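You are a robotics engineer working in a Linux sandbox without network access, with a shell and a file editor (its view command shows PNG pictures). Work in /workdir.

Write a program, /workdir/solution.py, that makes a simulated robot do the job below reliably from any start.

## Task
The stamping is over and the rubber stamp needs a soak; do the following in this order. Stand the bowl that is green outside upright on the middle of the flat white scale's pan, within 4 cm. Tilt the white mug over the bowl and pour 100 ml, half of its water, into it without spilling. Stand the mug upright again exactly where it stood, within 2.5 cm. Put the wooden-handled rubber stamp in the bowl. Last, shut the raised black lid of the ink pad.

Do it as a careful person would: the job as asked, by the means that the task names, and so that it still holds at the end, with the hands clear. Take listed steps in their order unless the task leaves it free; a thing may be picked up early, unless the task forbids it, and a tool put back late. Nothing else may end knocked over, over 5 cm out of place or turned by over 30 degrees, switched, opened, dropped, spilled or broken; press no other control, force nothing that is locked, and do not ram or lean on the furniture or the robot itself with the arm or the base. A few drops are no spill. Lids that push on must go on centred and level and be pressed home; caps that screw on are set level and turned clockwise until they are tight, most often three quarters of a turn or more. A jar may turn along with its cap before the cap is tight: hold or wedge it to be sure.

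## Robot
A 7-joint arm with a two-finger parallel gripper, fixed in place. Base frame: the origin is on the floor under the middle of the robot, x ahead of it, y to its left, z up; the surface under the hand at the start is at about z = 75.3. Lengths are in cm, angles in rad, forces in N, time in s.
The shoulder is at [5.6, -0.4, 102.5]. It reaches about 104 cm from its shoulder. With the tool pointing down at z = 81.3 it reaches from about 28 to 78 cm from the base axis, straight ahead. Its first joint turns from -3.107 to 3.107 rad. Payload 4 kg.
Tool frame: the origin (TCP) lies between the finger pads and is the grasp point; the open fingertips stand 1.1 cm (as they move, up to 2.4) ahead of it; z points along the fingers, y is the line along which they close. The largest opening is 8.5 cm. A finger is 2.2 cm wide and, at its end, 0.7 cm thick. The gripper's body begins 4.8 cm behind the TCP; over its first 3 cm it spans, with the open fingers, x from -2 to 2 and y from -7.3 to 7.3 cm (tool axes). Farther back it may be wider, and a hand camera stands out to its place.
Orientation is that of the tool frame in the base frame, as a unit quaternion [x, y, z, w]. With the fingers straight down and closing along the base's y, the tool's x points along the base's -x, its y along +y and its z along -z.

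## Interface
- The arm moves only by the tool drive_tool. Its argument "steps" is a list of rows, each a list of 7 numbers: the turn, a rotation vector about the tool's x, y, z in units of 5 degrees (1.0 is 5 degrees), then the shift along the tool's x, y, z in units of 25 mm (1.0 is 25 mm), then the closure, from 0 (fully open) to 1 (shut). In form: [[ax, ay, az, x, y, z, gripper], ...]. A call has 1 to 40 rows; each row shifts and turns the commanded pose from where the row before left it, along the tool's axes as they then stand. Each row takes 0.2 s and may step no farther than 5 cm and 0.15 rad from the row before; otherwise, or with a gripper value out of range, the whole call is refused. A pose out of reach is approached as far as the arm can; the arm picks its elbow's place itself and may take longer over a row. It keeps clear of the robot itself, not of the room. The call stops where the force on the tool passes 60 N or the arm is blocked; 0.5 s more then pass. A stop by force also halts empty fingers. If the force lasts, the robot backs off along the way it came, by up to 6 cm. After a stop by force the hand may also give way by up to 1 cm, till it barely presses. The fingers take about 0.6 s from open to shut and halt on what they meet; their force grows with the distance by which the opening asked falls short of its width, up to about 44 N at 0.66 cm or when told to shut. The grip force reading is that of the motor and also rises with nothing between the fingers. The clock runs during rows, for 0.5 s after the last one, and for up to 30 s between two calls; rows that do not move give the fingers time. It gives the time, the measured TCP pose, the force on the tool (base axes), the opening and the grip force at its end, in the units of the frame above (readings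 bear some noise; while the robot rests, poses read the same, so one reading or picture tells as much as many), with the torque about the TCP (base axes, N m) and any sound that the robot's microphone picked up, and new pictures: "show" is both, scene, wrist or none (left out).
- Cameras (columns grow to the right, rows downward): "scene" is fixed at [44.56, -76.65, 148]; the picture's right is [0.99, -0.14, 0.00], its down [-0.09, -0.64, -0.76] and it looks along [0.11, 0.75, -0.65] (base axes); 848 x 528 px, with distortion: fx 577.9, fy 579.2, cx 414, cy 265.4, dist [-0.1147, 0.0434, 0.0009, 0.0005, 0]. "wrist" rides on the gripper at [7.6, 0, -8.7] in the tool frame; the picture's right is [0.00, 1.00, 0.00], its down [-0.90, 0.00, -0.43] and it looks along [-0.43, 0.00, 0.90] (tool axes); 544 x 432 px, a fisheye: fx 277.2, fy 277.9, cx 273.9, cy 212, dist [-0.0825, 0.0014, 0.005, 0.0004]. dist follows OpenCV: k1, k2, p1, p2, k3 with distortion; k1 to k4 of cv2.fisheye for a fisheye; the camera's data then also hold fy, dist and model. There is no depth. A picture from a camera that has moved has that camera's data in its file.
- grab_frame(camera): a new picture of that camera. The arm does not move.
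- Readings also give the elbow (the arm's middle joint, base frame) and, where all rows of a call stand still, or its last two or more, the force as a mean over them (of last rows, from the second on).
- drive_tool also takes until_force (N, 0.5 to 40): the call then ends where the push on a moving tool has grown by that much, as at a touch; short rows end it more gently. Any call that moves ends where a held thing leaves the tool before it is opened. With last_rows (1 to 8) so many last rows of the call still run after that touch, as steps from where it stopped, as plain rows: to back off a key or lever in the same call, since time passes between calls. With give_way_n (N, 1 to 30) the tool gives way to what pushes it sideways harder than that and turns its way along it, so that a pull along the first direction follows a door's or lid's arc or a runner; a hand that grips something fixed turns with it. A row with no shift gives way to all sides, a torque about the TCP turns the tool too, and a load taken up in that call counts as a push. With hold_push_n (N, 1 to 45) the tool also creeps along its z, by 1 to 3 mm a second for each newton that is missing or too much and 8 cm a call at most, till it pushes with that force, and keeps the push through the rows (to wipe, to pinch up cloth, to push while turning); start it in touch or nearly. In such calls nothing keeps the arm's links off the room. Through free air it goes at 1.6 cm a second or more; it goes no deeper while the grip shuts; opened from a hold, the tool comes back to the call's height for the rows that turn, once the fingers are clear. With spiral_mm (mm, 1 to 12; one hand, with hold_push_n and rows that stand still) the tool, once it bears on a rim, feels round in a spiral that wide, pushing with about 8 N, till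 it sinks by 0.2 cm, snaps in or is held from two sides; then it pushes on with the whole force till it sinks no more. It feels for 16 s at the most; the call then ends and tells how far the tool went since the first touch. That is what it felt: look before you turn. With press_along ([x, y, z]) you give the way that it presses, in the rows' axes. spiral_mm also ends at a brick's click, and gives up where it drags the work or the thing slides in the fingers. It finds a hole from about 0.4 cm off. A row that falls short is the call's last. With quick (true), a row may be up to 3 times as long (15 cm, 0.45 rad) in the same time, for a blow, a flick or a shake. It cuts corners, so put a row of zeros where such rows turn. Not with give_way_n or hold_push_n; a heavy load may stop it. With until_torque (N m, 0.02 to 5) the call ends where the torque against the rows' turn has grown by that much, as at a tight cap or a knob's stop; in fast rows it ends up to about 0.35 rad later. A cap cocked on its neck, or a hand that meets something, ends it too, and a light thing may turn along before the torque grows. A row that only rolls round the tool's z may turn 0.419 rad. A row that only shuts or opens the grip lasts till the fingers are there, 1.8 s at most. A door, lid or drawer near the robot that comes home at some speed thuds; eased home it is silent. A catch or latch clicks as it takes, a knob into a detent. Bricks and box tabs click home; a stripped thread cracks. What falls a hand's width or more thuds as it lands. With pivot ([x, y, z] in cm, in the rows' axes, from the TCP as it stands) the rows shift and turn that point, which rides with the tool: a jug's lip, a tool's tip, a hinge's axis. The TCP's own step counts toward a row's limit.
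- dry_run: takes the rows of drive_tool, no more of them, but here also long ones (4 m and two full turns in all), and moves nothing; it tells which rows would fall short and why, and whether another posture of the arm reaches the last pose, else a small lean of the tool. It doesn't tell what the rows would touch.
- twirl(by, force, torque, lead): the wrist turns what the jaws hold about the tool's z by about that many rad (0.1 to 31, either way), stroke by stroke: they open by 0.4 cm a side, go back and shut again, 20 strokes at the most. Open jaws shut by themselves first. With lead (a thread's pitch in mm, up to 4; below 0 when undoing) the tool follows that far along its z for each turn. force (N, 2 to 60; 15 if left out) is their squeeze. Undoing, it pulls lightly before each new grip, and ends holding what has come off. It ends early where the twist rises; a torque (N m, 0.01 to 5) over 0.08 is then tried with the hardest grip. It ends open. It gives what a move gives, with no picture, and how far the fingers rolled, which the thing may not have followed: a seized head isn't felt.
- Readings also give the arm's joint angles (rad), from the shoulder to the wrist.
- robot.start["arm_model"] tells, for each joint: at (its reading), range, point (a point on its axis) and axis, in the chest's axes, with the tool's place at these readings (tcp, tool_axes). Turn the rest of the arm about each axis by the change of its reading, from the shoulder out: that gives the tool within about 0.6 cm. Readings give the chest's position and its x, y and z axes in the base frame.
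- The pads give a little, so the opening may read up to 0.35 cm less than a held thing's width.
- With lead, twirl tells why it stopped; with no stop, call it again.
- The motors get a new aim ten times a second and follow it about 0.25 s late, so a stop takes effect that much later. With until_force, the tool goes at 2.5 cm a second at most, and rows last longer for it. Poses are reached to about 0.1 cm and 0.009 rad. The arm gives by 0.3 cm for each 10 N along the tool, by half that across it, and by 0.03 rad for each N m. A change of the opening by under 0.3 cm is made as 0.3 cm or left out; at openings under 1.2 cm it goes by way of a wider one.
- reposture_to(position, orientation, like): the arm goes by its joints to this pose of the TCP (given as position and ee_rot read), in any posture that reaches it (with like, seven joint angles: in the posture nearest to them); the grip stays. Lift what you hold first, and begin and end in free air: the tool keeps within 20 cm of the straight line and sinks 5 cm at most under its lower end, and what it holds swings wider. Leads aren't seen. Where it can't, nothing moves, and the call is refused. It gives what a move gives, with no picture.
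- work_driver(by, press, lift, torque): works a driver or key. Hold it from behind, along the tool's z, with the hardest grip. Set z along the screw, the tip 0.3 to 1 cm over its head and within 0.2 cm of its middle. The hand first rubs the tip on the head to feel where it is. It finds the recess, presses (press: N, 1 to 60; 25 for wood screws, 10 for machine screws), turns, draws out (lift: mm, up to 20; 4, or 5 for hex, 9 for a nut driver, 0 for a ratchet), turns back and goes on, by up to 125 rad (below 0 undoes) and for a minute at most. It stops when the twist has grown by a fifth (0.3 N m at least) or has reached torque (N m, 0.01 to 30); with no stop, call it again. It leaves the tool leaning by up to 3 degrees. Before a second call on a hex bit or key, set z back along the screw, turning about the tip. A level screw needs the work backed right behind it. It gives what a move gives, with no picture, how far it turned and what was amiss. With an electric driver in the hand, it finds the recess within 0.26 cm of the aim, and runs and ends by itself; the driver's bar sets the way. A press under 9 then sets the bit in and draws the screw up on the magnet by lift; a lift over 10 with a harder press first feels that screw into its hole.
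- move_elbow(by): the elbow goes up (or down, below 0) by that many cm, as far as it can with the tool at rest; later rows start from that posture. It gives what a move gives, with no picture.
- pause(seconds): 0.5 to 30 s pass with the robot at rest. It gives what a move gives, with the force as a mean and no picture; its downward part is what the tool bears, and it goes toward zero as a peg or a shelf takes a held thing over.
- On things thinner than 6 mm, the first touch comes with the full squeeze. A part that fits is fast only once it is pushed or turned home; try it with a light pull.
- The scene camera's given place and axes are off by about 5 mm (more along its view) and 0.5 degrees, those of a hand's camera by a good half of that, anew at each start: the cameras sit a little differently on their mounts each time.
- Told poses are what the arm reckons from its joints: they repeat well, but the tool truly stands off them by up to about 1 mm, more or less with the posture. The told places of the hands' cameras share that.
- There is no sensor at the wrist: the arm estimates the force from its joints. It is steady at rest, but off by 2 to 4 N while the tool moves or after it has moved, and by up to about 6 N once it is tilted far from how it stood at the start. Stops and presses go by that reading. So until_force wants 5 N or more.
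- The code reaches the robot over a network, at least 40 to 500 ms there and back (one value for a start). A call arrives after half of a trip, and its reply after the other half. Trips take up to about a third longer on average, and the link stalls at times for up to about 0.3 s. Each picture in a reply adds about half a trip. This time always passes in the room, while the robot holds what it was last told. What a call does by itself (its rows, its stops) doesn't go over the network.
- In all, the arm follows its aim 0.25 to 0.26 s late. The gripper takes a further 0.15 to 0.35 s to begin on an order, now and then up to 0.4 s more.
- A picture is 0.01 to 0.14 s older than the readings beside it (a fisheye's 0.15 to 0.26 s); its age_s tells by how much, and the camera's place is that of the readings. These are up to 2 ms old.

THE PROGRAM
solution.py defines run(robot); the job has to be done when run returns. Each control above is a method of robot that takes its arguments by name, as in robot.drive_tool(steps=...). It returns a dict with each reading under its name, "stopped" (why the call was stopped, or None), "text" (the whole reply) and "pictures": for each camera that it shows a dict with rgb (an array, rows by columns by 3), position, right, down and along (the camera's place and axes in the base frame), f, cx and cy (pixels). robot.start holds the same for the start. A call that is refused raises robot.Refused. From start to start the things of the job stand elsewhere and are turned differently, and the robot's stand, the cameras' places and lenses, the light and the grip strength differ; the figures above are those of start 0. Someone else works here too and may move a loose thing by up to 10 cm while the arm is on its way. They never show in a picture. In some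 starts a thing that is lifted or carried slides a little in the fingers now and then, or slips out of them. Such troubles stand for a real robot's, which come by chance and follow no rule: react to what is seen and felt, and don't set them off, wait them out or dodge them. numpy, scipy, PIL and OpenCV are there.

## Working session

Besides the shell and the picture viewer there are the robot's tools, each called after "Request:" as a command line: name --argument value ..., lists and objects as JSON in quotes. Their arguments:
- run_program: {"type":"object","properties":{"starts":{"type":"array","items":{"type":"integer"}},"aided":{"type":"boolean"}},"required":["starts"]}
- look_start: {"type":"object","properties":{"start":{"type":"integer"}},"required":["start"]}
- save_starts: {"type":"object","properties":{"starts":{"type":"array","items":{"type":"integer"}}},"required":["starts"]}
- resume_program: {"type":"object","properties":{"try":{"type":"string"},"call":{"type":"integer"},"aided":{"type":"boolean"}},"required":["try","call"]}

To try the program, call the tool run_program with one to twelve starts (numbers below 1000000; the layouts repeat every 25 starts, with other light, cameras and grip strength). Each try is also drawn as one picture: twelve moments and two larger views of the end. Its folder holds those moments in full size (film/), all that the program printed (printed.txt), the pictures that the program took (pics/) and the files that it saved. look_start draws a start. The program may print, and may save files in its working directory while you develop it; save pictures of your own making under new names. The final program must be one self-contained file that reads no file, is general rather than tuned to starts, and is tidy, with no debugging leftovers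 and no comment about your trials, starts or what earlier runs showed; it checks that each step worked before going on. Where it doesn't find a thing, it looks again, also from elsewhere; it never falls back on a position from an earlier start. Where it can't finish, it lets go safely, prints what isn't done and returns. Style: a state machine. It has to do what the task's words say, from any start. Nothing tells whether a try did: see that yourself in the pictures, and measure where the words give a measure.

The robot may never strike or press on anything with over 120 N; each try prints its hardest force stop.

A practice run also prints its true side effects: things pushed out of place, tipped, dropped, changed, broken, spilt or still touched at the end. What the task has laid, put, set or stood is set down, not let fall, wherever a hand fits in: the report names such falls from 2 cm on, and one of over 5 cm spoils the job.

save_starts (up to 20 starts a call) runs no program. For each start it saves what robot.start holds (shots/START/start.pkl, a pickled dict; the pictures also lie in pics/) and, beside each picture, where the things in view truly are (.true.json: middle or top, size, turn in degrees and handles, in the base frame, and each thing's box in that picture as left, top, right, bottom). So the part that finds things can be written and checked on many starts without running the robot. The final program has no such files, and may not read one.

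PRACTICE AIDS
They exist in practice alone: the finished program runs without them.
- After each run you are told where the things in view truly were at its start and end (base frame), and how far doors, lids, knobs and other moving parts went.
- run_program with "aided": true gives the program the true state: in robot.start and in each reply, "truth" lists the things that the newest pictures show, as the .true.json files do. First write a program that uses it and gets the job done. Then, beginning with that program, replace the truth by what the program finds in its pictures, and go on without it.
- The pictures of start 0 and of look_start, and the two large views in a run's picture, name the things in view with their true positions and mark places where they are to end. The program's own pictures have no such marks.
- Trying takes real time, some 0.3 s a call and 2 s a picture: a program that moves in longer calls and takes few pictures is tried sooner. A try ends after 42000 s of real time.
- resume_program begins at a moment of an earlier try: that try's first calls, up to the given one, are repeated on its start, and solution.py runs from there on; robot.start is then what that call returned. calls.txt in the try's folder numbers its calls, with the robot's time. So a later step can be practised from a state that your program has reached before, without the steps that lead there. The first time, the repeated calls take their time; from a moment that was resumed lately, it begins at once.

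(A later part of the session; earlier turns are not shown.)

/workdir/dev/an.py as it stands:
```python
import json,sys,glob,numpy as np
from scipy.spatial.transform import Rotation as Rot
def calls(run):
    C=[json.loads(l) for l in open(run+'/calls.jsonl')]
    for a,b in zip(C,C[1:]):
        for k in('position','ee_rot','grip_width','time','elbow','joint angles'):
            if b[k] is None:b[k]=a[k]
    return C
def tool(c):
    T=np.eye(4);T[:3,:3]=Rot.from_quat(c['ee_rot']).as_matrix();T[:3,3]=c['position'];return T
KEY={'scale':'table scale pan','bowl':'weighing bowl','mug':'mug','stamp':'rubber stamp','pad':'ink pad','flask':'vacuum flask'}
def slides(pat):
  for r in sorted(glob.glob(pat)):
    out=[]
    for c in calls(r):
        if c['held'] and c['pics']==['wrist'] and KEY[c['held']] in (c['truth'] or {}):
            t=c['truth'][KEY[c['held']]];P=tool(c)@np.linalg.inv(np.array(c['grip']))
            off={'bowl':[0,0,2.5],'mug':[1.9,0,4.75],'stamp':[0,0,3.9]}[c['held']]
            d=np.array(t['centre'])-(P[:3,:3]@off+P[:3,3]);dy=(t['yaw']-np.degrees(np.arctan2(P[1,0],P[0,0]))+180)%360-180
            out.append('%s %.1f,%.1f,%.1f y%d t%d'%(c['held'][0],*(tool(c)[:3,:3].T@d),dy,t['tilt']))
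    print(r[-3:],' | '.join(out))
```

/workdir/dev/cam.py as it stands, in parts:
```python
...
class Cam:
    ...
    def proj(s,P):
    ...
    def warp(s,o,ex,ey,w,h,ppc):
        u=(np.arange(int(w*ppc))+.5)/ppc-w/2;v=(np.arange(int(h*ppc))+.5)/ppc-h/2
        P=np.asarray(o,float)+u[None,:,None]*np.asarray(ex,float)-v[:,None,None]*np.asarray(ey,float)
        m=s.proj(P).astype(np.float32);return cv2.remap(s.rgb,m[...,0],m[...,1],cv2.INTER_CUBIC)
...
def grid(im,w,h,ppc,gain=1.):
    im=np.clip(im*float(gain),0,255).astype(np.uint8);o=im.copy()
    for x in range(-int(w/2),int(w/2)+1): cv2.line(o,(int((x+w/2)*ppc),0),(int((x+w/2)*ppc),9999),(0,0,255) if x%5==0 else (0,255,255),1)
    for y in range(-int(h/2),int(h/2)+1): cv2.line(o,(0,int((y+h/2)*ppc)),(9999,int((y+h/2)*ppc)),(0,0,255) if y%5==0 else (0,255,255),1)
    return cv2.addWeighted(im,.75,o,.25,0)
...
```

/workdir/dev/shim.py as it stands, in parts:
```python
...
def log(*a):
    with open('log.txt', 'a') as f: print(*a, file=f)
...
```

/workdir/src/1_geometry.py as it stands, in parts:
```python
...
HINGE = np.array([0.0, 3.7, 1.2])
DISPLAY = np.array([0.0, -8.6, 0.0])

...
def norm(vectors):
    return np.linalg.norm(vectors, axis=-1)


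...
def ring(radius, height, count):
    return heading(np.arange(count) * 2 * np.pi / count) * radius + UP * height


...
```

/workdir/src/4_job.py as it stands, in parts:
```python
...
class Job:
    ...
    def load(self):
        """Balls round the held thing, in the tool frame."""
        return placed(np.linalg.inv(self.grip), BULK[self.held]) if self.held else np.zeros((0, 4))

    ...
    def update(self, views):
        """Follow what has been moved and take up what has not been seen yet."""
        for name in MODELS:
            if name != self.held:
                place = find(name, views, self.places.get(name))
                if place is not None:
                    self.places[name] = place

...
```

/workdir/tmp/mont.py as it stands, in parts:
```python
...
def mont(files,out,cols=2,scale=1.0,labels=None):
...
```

View /workdir/tmp/a.png

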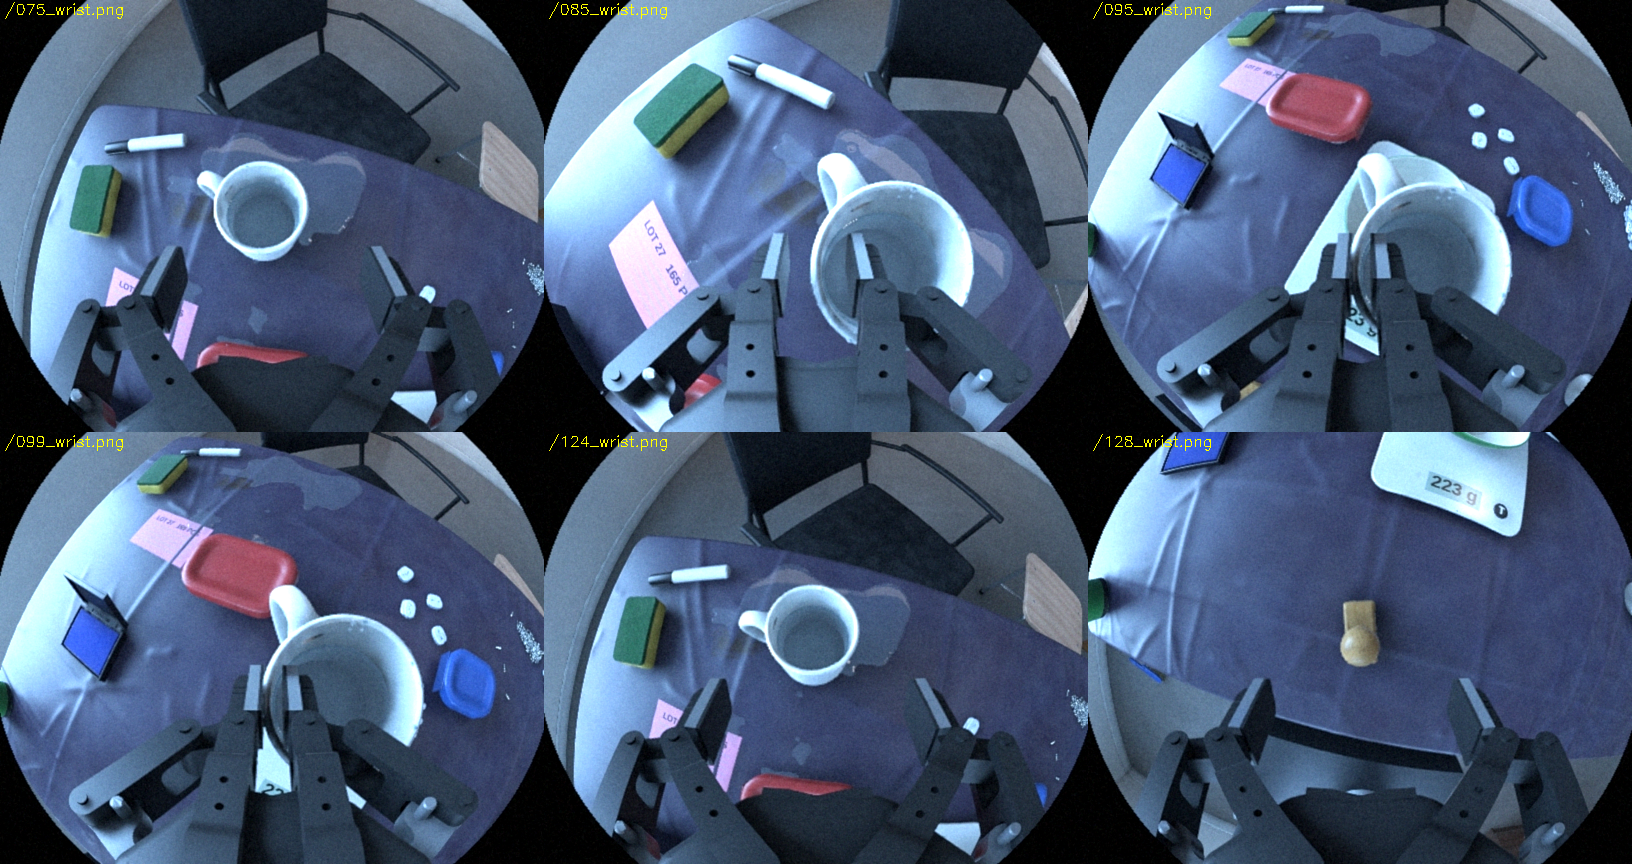

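```bash
cd /workdir && python3 - <<'E'
import sys;sys.path.insert(0,'dev')
from an import *
for r in sorted(glob.glob('runs/009_*')):
    C=calls(r);out=[]
    for a,b in zip(C,C[1:]):
        if b['held'] and not a['held']:
            g=np.array(b['grip']);nxt=[c for c in C[b['n']:] if c['call']=='drive_tool'][:2]
            out.append('%s az%d lean%d w%.2f>%s'%(b['held'][0],np.degrees(np.arctan2(g[1,3],g[0,3])),np.degrees(np.arccos(-g[2,2])),a['grip_width'],'>'.join('%.2f'%c['grip_width'] for c in nxt)))
    print(r[-3:],' | '.join(out))
E
```

```text
200 b az-100 lean34 w1.05>1.05>1.05 | m az-82 lean35 w0.90>0.90>0.86 | s az0 lean40 w3.04>3.08>3.08
201 b az100 lean34 w1.00>1.00>1.00 | m az57 lean35 w0.85>0.85>0.85 | s az0 lean30 w3.04>3.04>3.08
203 b az100 lean34 w1.04>1.04>1.04 | m az57 lean35 w0.87>0.87>0.87 | s az0 lean40 w3.08>3.08>3.08
205 b az160 lean34 w1.09>1.09>0.96 | m az64 lean42 w0.96>0.96>0.96 | s az0 lean0 w3.07>3.07>3.07
206 b az90 lean34 w1.08>1.08>1.08 | m az58 lean26 w0.80>0.77>0.77 | s az0 lean30 w3.04>3.04>3.04
207 b az-80 lean34 w0.99>0.99>0.37 | m az-84 lean42 w0.97>0.97>0.97 | s az0 lean40 w3.08>3.08>3.08
208 b az-90 lean34 w1.02>1.02>1.02 | m az-65 lean42 w0.99>0.96>0.96 | s az0 lean40 w3.04>3.04>3.04
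212 b az29 lean34 w1.15>1.15>1.15 | m az74 lean42 w0.94>0.94>0.94 | s az0 lean10 w3.13>3.13>3.13
213 b az160 lean34 w1.11>1.11>1.11 | m az64 lean42 w0.97>0.00>0.00 | m az74 lean42 w0.92>0.92>0.92 | s az0 lean0 w3.13>3.13>3.13
218 b az-100 lean34 w1.09>1.09>1.09 | m az57 lean35 w0.83>0.83>0.83 | s az0 lean30 w3.07>3.07>3.07
220 b az100 lean34 w1.05>1.05>1.05 | m az-58 lean26 w0.82>0.82>0.82 | s az0 lean30 w3.13>3.13>3.13
222 b az-100 lean34 w1.04>1.04>1.04 | m az-67 lean35 w0.92>0.92>0.92 | s az0 lean40 w3.08>3.08>3.08
```

```bash
cd /workdir
cat > dev/data.py <<'E'
"""All saved pictures with the true poses, as a list of dicts."""
import sys,glob,json,pickle,numpy as np,cv2,os
sys.path.insert(0,'/workdir/dev')
from an import *
def yawR(a): c,s=np.cos(a),np.sin(a);return np.array([[c,-s,0],[s,c,0],[0,0,1]])
def true_pose(name,T):
    t=T.get(KEY[name])
    if name=='scale' and t is None and 'table scale' in T:
        t=T['table scale'];R=yawR(np.radians(t['yaw']));P=np.eye(4);P[:3,:3]=R;P[:3,3]=np.array(t['centre'])+R@[0,1.8,0.9];return P
    if name=='pad' and t is None and 'ink pad lid' in T:
        t=T['ink pad lid'];R=yawR(np.arctan2(-t['axis'][1],-t['axis'][0]));P=np.eye(4);P[:3,:3]=R;P[:3,3]=np.array(t['pivot'])-R@[0,3.7,1.2];return P
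    if t is None:return None
    P=np.eye(4);P[:3,:3]=yawR(np.radians(t.get('yaw',0)))
    P[:3,3]=t['top'] if name=='scale' else np.r_[t['centre'][:2],t['foot_top_z'][0]]
    if name=='mug':P[:3,3]-=1.9*P[:3,0]
    return P
def picture(path):
    d=json.load(open(path+'.json'));d={k:(np.array(v) if isinstance(v,list) else v) for k,v in d.items()}
    d['rgb']=cv2.imread(path+'.png')[...,::-1].copy();return d
def items(pat='runs/*'):
    out=[]
    for r in sorted(glob.glob('/workdir/'+pat)):
        if not os.path.exists(r+'/calls.jsonl'):continue
        C=calls(r);fs=[f[:-4] for f in sorted(glob.glob(r+'/pics/*.png'))];T={};k=0
        for c in C:
            if not c['pics']:continue
            T.update(c['truth'] or {})
            for cam in sorted(c['pics']):
                assert fs[k].endswith(cam),(fs[k],cam)
                out.append(dict(path=fs[k],cam=cam,run=r.split('/')[-1],n=c['n'],state=c['state'],held=c['held'],grip=c['grip'],call=c,seen=set(c['truth'] or {}),T=dict(T),
                                poses={n:true_pose(n,T) for n in KEY}));k+=1
    return out
def shots():
    out=[]
    for d in sorted(glob.glob('/workdir/shots/*')):
        s=pickle.load(open(d+'/start.pkl','rb'));T={}
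        for cam in('scene','wrist'): T.update({t['name']:t for t in json.load(open(f'{d}/pics/000_{cam}.true.json'))['things']})
        out.append(dict(path=d+'/pics/000_scene',cam='scene',run='shot'+d.split('/')[-1],n=0,state=None,held=None,grip=None,call=s,seen=set(T),T=T,poses={n:true_pose(n,T) for n in KEY}))
    return out
E
python3 - <<'E'
import sys;sys.path.insert(0,'dev');sys.path.insert(0,'tmp')
from data import *;from cam import *;from mont import *
I=items();print(len(I))
ims=[];labs=[]
for r in sorted({i['run'] for i in I}):
    w=[i for i in I if i['run']==r and i['state']=='check_bowl' and i['cam']=='wrist'][3]
    c=load(w['path']);p=w['poses']['bowl'][:3,3]+[0,0,5]
    u=c.proj(p).astype(int);ims.append(c.rgb[max(u[1]-110,0):u[1]+130,u[0]-110:u[0]+110]);labs.append(r[-3:])
mont(ims,'tmp/a.png',6,1.3,labs)
E
```

```text
618
```

View /workdir/tmp/a.png

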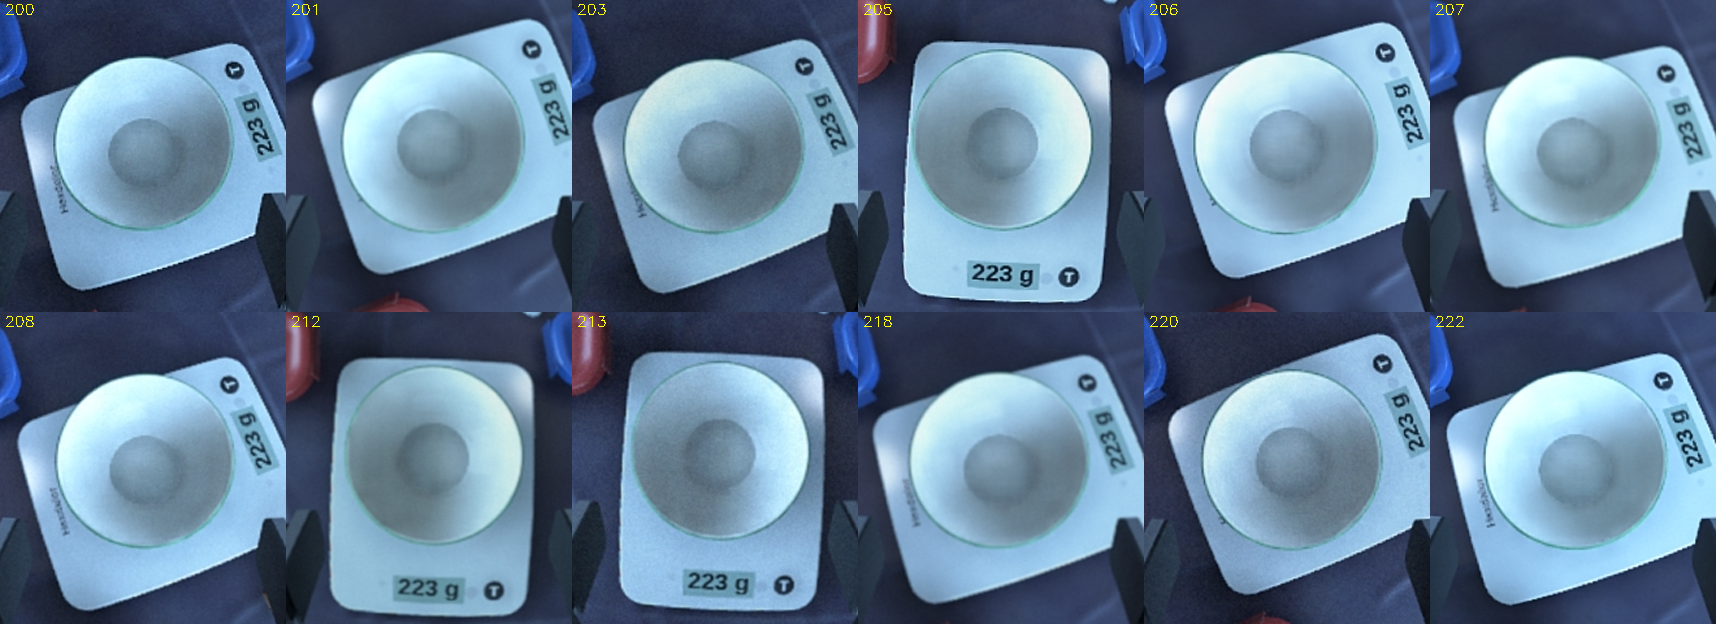

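```bash
cd /workdir && cat > tmp/col2.py <<'E'
import sys;sys.path.insert(0,'dev')
from data import *;from cam import *
I=[i for i in items() if i['state'] in('survey','check_bowl','check_mug','check_stamp','check_lid') and i['n']>0]+shots()
def samp(L,c,P):
    u=c.proj(P).astype(np.float32);return cv2.remap(L,u[None,:,0],u[None,:,1],cv2.INTER_LINEAR)[0]
ang=np.linspace(0,2*np.pi,24,endpoint=False);ring=lambda r,z:np.c_[r*np.cos(ang),r*np.sin(ang),0*ang+z]
S={};prof={}
for i in I:
    c=load(i['path']);L=np.log(cv2.GaussianBlur(c.rgb[...,::-1].astype(np.float32),(0,0),.7)+4)
    F=np.dstack([L[...,1],L[...,0]-L[...,1],L[...,2]-L[...,1]])
    sc=i['poses']['scale'];g=np.mgrid[-35:16:2,-20:35:2].reshape(2,-1).T;g=np.c_[g,0*g[:,0]-1.8]@sc[:3,:3].T+sc[:3,3]
    u=c.proj(g);ok=(u[:,0]>60)&(u[:,0]<L.shape[1]-60)&(u[:,1]>20)&(u[:,1]<(230 if c.fish else 520))&((g-c.p)@c.R[2]>5)
    if ok.sum()<20:continue
    f=samp(F,c,g[ok]);f=f[(f[:,2]>.15)&(f[:,2]<.6)&(f[:,1]<.1)]
    ref=np.median(f,0)
    S.setdefault((i['cam'],'ref'),[]).append(ref[None]);S.setdefault((i['cam'],'cloth'),[]).append(f-ref)
    S.setdefault((i['cam'],'sheen'),[]).append((f-ref)[f[:,0]>ref[0]+.6])
    def add(k,name,P):
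        T=i['poses'][name]
        if T is None or KEY[name] not in i['seen'] and name!='pad':return
        Q=np.asarray(P,float)@T[:3,:3].T+T[:3,3];u=c.proj(Q)
        if c.fish and (np.abs(u-[274,190])>[95,130]).any():return
        S.setdefault((i['cam'],k),[]).append(samp(F,c,Q)-ref)
    add('scale','scale',[[x,y,0] for x in(-7,7) for y in(-11,-6,6.5)])
    add('bowl','bowl',np.r_[ring(5.4,5),ring(3,5)])
    add('mug in','mug',ring(2.8,9.5));add('mug rim','mug',ring(3.7,9.5))
    if i['cam']=='scene':add('mug wall','mug',ring(2.5,2.5))
    add('knob','stamp',ring(.9,6.2));add('base','stamp',[[x,y,2.2] for x in(-2.5,2.5) for y in(-1,1)])
    if i['T']['ink pad lid']['now']>90:
        add('lid','pad',[[x,4.5,z] for x in(-4,0,4) for z in(4,6.5)]) if i['cam']=='scene' else add('cushion','pad',[[x,y,1.6] for x in(-4,0,4) for y in(-2,2)])
    else: add('shut','pad',[[x,y,2.6] for x in(-4,0,4) for y in(-2,2)])
    add('flask','flask',ring(2,8))
    b=i['poses']['bowl']
    if b[2,3]>76 and i['state']=='check_bowl':
        rs=np.arange(5.2,7.3,.05);P=np.array([samp(F,c,ring(r,5)+b[:3,3]) for r in rs]);G=-(P[...,1]+P[...,2])/2
        k=G.argmax(0);prof.setdefault(i['cam'],[]).append([np.median(rs[k]),np.std(rs[k]),*np.percentile(G.max(0)-np.median(G,0),[10,50]),np.median(G.max(0))+(ref[1]+ref[2])/2])
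for k in sorted(S):
    a=np.concatenate(S[k]);print(k,len(a),' | '.join(' '.join('%.2f'%x for x in np.percentile(a[:,j],[3,15,50,85,97])) for j in range(3)))
for k in prof:print(k,np.percentile(prof[k],[5,50,95],axis=0).round(2).tolist())
E
python3 tmp/col2.py
```

```text
('scene', 'base') 640 -0.47 -0.00 0.43 0.80 1.03 | -0.06 0.01 0.16 0.23 0.29 | -0.60 -0.56 -0.42 -0.09 0.02
('scene', 'bowl') 7680 -0.02 0.42 0.87 1.29 1.42 | -0.14 -0.07 -0.02 0.04 0.15 | -0.46 -0.33 -0.26 -0.22 -0.18
('scene', 'cloth') 92634 -0.72 -0.28 0.00 0.58 1.18 | -0.14 -0.06 0.00 0.04 0.08 | -0.23 -0.14 0.00 0.04 0.08
('scene', 'flask') 672 -4.21 -4.05 -0.16 0.52 0.81 | -0.88 -0.84 -0.73 0.19 0.24 | -0.79 -0.73 -0.66 -0.39 -0.17
('scene', 'knob') 3840 -0.26 0.12 0.60 0.96 1.05 | 0.02 0.13 0.18 0.26 0.31 | -0.60 -0.57 -0.52 -0.34 -0.12
('scene', 'lid') 960 -1.29 -1.09 -0.43 -0.17 0.53 | -0.23 -0.19 -0.13 -0.03 0.03 | -0.11 -0.05 0.03 0.10 0.38
('scene', 'mug in') 3840 -0.25 0.17 0.54 1.23 1.41 | -0.19 -0.12 -0.06 -0.00 0.04 | -0.37 -0.26 -0.18 -0.13 -0.10
('scene', 'mug rim') 3840 -0.37 0.18 0.66 1.11 1.36 | -0.17 -0.10 -0.03 0.03 0.09 | -0.35 -0.26 -0.19 -0.11 0.02
('scene', 'mug wall') 3840 -0.16 0.15 0.64 1.36 1.44 | -0.12 -0.09 -0.03 0.06 0.09 | -0.40 -0.32 -0.20 -0.14 -0.10
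('scene', 'ref') 160 3.93 4.05 4.16 4.30 4.40 | -0.25 -0.24 -0.21 -0.19 -0.09 | 0.32 0.34 0.37 0.42 0.43
('scene', 'scale') 906 0.30 0.84 1.05 1.24 1.31 | -0.11 -0.08 -0.04 -0.02 0.04 | -0.31 -0.26 -0.20 -0.16 -0.12
('scene', 'sheen') 13640 0.63 0.73 0.98 1.20 1.25 | -0.12 -0.09 -0.05 -0.01 0.24 | -0.26 -0.24 -0.19 -0.13 -0.04
('wrist', 'base') 108 -0.07 0.18 0.52 0.70 0.99 | 0.06 0.13 0.18 0.22 0.25 | -0.60 -0.57 -0.53 -0.40 -0.09
('wrist', 'bowl') 2544 0.16 0.66 0.96 1.30 1.40 | -0.08 -0.05 -0.03 0.02 0.09 | -0.39 -0.32 -0.26 -0.23 -0.16
('wrist', 'cloth') 32747 -0.45 -0.20 0.00 0.68 1.14 | -0.12 -0.07 0.00 0.05 0.09 | -0.22 -0.14 0.00 0.04 0.07
('wrist', 'cushion') 174 -0.12 -0.07 0.06 0.13 0.18 | -0.52 -0.49 -0.43 -0.38 -0.36 | 0.49 0.52 0.57 0.60 0.61
('wrist', 'knob') 648 0.25 0.49 0.76 1.01 1.15 | 0.11 0.14 0.18 0.23 0.27 | -0.62 -0.59 -0.54 -0.45 -0.37
('wrist', 'mug in') 744 0.06 0.25 0.48 0.81 1.11 | -0.21 -0.18 -0.14 -0.09 -0.03 | -0.22 -0.18 -0.13 -0.11 -0.09
('wrist', 'mug rim') 696 -0.16 0.65 1.07 1.26 1.35 | -0.10 -0.07 -0.03 0.03 0.09 | -0.35 -0.30 -0.23 -0.15 0.03
('wrist', 'ref') 151 3.99 4.09 4.20 4.27 4.37 | -0.23 -0.22 -0.19 -0.17 -0.16 | 0.33 0.35 0.38 0.40 0.41
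('wrist', 'scale') 78 0.97 1.05 1.15 1.21 1.24 | -0.08 -0.08 -0.06 -0.04 -0.00 | -0.27 -0.24 -0.21 -0.20 -0.18
('wrist', 'sheen') 5211 0.64 0.80 1.04 1.15 1.22 | -0.13 -0.10 -0.07 -0.04 0.24 | -0.25 -0.23 -0.20 -0.15 -0.06
('wrist', 'shut') 72 -0.33 -0.27 -0.19 0.05 0.09 | -0.15 -0.14 -0.12 -0.10 -0.08 | -0.13 -0.12 -0.11 -0.10 -0.08
wrist [[5.89, 0.23, 0.01, 0.04, 0.2], [6.1, 0.34, 0.02, 0.06, 0.21], [6.25, 0.45, 0.05, 0.09, 0.23]]
scene [[5.62, 0.24, 0.01, 0.03, 0.15], [6.06, 0.64, 0.01, 0.06, 0.19], [6.25, 0.82, 0.04, 0.15, 0.25]]
```

```bash
cd /workdir && (fc-list 2>/dev/null | head; find / -iname "*.ttf" -o -iname "*.otf" 2>/dev/null | grep -v proc | head -20); python3 - <<'E'
import sys;sys.path.insert(0,'dev');sys.path.insert(0,'tmp')
from data import *;from cam import *;from mont import *
ims=[];labs=[]
sc=np.eye(4)
for r,pan in(('004_start0',[83,-24.7,76.8]),('005_start0',[83,-24.7,76.8]),('006_start0',[83,-24.7,76.8]),('008_start20',[78,-29.7,76.8]),('008_start45',[78,-29.7,76.8]),('008_start95',[78,-29.7,76.8]),('008_start120',[78,-29.7,76.8])):
    for f in sorted(glob.glob(f'runs/{r}/pics/*wrist.png')):
        c=load(f[:-4]);o=np.array(pan)+[0,-8.6,0];u=c.proj(o)
        if np.linalg.norm(o-c.p)>40 or np.linalg.norm(u-c.c)>230:continue
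        w=c.warp(o,[1,0,0],[0,1,0],8,3.6,22)
        if np.median(w[...,1])<100 or np.percentile(w[...,1],3)>90:continue
        ims.append(w);labs.append(r[2:3]+r[9:]+':'+f[-13:-10])
print(len(ims));mont(ims[:48],'tmp/a.png',8,1,labs)
E
```

```text
43
```

View /workdir/tmp/a.png

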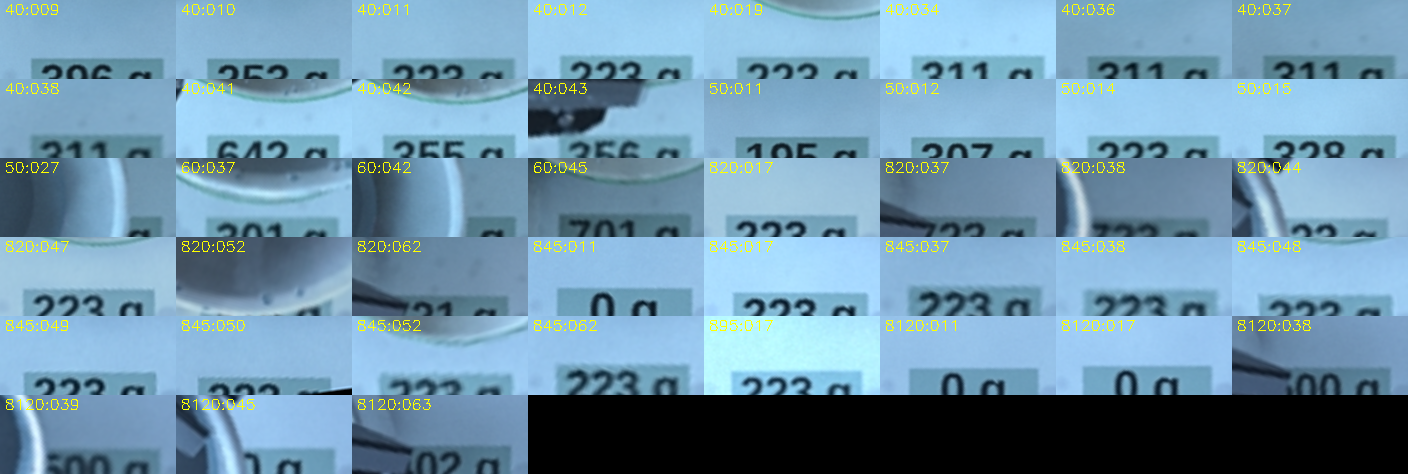

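```bash
cd /workdir && sed -i 's/DISPLAY = np.array(\[0.0, -8.6, 0.0\])/DISPLAY = np.array([0.0, -10.4, 0.0])/' src/1_geometry.py && cat > tmp/digits.py <<'E'
import sys;sys.path.insert(0,'dev');sys.path.insert(0,'tmp')
from data import *;from cam import *;from mont import *
A=[83,-24.7,76.8];B=[78,-29.7,76.8]
S=[('004_start0',9,'396',A),('004_start0',10,'253',A),('004_start0',11,'223',A),('004_start0',12,'223',A),('004_start0',34,'311',A),('004_start0',36,'311',A),('004_start0',41,'642',A),('004_start0',42,'355',A),('004_start0',43,'356',A),
('005_start0',11,'195',A),('005_start0',12,'307',A),('005_start0',14,'223',A),('005_start0',15,'328',A),('006_start0',37,'301',A),('006_start0',45,'701',A),('008_start20',17,'223',B),('008_start45',17,'223',B)]
if __name__=='__main__':
  ims=[]
  for r,n,t,pan in S:
    c=load(f'runs/{r}/pics/{n:03d}_wrist');w=c.warp(np.array(pan)+[0,-10.4,0],[1,0,0],[0,1,0],7,3.2,44);ims.append(grid(w,7,3.2,44,200/np.median(w[...,1])*.8))
  mont(ims,'tmp/a.png',5,1,[s[2] for s in S])
E
python3 tmp/digits.py
```

```text
(no output)
```

View /workdir/tmp/a.png

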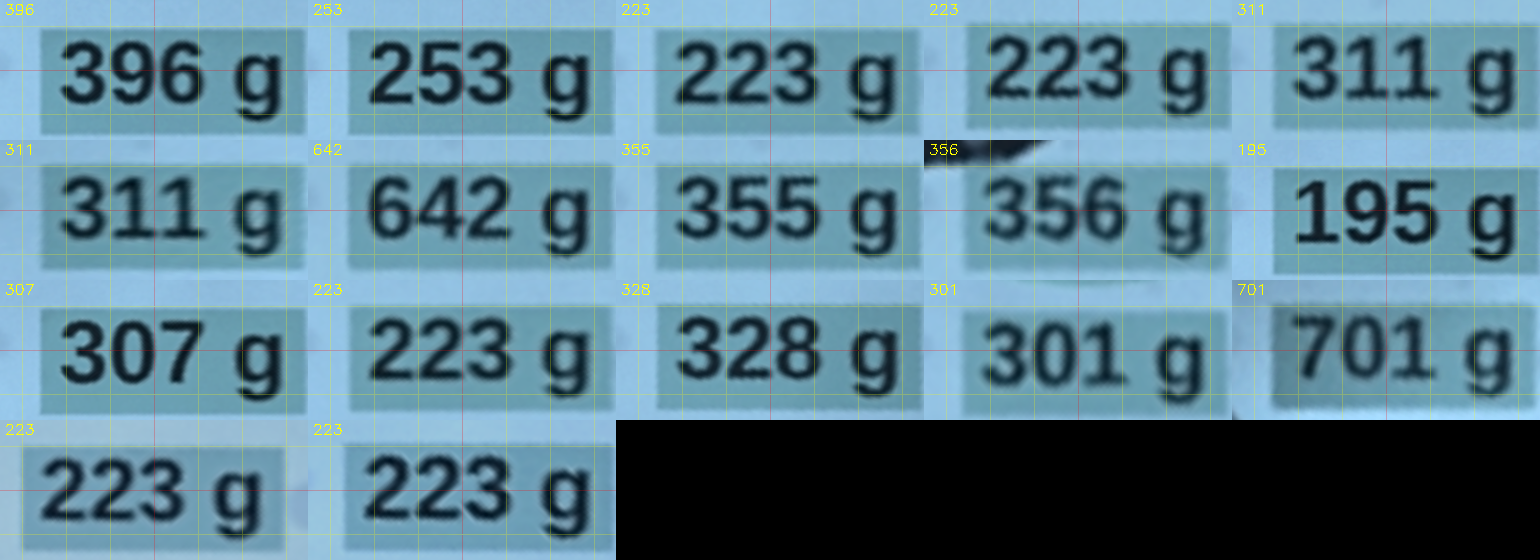

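```bash
cd /workdir && cat > tmp/learn.py <<'E'
import sys;sys.path.insert(0,'tmp')
from digits import *
PPC=36.04  # 40 px a digit
def rect(r,n,pan,dx=0,dy=0):
    c=load(f'runs/{r}/pics/{n:03d}_wrist');return c.warp(np.array(pan)+[dx,-10.4+dy,0],[1,0,0],[0,1,0],8,4,PPC)[...,1].astype(np.float32)
ref=rect(*S[0][:2],A);gt=ref[50:122,200:262]
acc={}
for r,n,t,pan in S:
    w=rect(r,n,pan);m=cv2.matchTemplate(w,gt,cv2.TM_CCOEFF_NORMED);_,q,_,(x,y)=cv2.minMaxLoc(m)
    w=rect(r,n,pan,(x-200)/PPC,-(y-50)/PPC);cell=w[40:108,60:195];bg=np.percentile(cell,80);ink=np.clip((bg-w)/(bg-np.percentile(cell,3)),0,1)
    sharp=np.abs(cv2.Laplacian(cv2.GaussianBlur(ink,(0,0),1),cv2.CV_32F))[45:100,70:190].mean()
    for k,d in enumerate(t): acc.setdefault(d,[]).append((sharp**4,ink[:,66+40*k:106+40*k]))
G=np.hstack([sum(w*g for w,g in acc[d])/sum(w for w,g in acc[d]) for d in '0123456789'])
rows=np.where(G[42:108].max(1)>.5)[0]+42;print(rows.min(),rows.max(),(np.mean([rows.min(),rows.max()+1])-72)/PPC)
y0=(rows.min()+rows.max()+1)//2-26
s=cv2.resize(G[y0:y0+52],None,fx=.25,fy=.25,interpolation=cv2.INTER_AREA)
for row in s: print(''.join('.' if v<.3 else '+' if v<.65 else '#' for v in row))
E
python3 tmp/learn.py
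```

```text
48 99 0.05549389567147614
..+####+.....+##+.....++###+....++###+.......++++..+######+....+###+...########+...+###+....+####+..
.+######+...+###+....+######+..+######+.....+###+..+######+...+#####+..########+.+#######..+######+.
.+##..+##..+#+##+....###+.+##..##+..+##.....####+..+#+.......+##+.+##.......+##..+##+.+##+.##+..+##.
.##+..+##..+..##+....+++..+##+.++...+##....+####+..+#+.......+#+............##+..##+...##++##...+##.
.##+...##+....##+.........+##.......+##...+#++##+..###++++...##+.+.........+##...+##..+##++##....##+
+##+...##+....##+........+##+.....+###+...##+.##+..#######+.+#######+......##+....+##+##+..##+..+##+
+##....##+....##+.......+###.....+###+...+#+..##+..###++###++###++###.....+##.....+#####+..###++###+
+##+...##+....##+......+##+.......++###.+##...##+........##++##+..+##+....##+....+##+.+##+..#######+
.##+..+##+....##+.....+##+..........+##++###+####+.......##+.##+...##+...+##.....##+...##+....+..##+
.##+..+##.....##+....+##+.....+++....##++########+.++....##+.##+...##+...##+.....##+...###..+...+##.
.+##+.##+....+###+...###+++++.+##++.+##+.....+##+..###..+##+.+##+.+##+...##+.....###...##+.###..##+.
..######...########++########+.+######+.......##+..+######+...+#####+...+##+.....+#######+.+######..
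...+##+....++++++++..+++++++++..++##++........++....++##++.....++#++.....++........+###+.....+##+...
```

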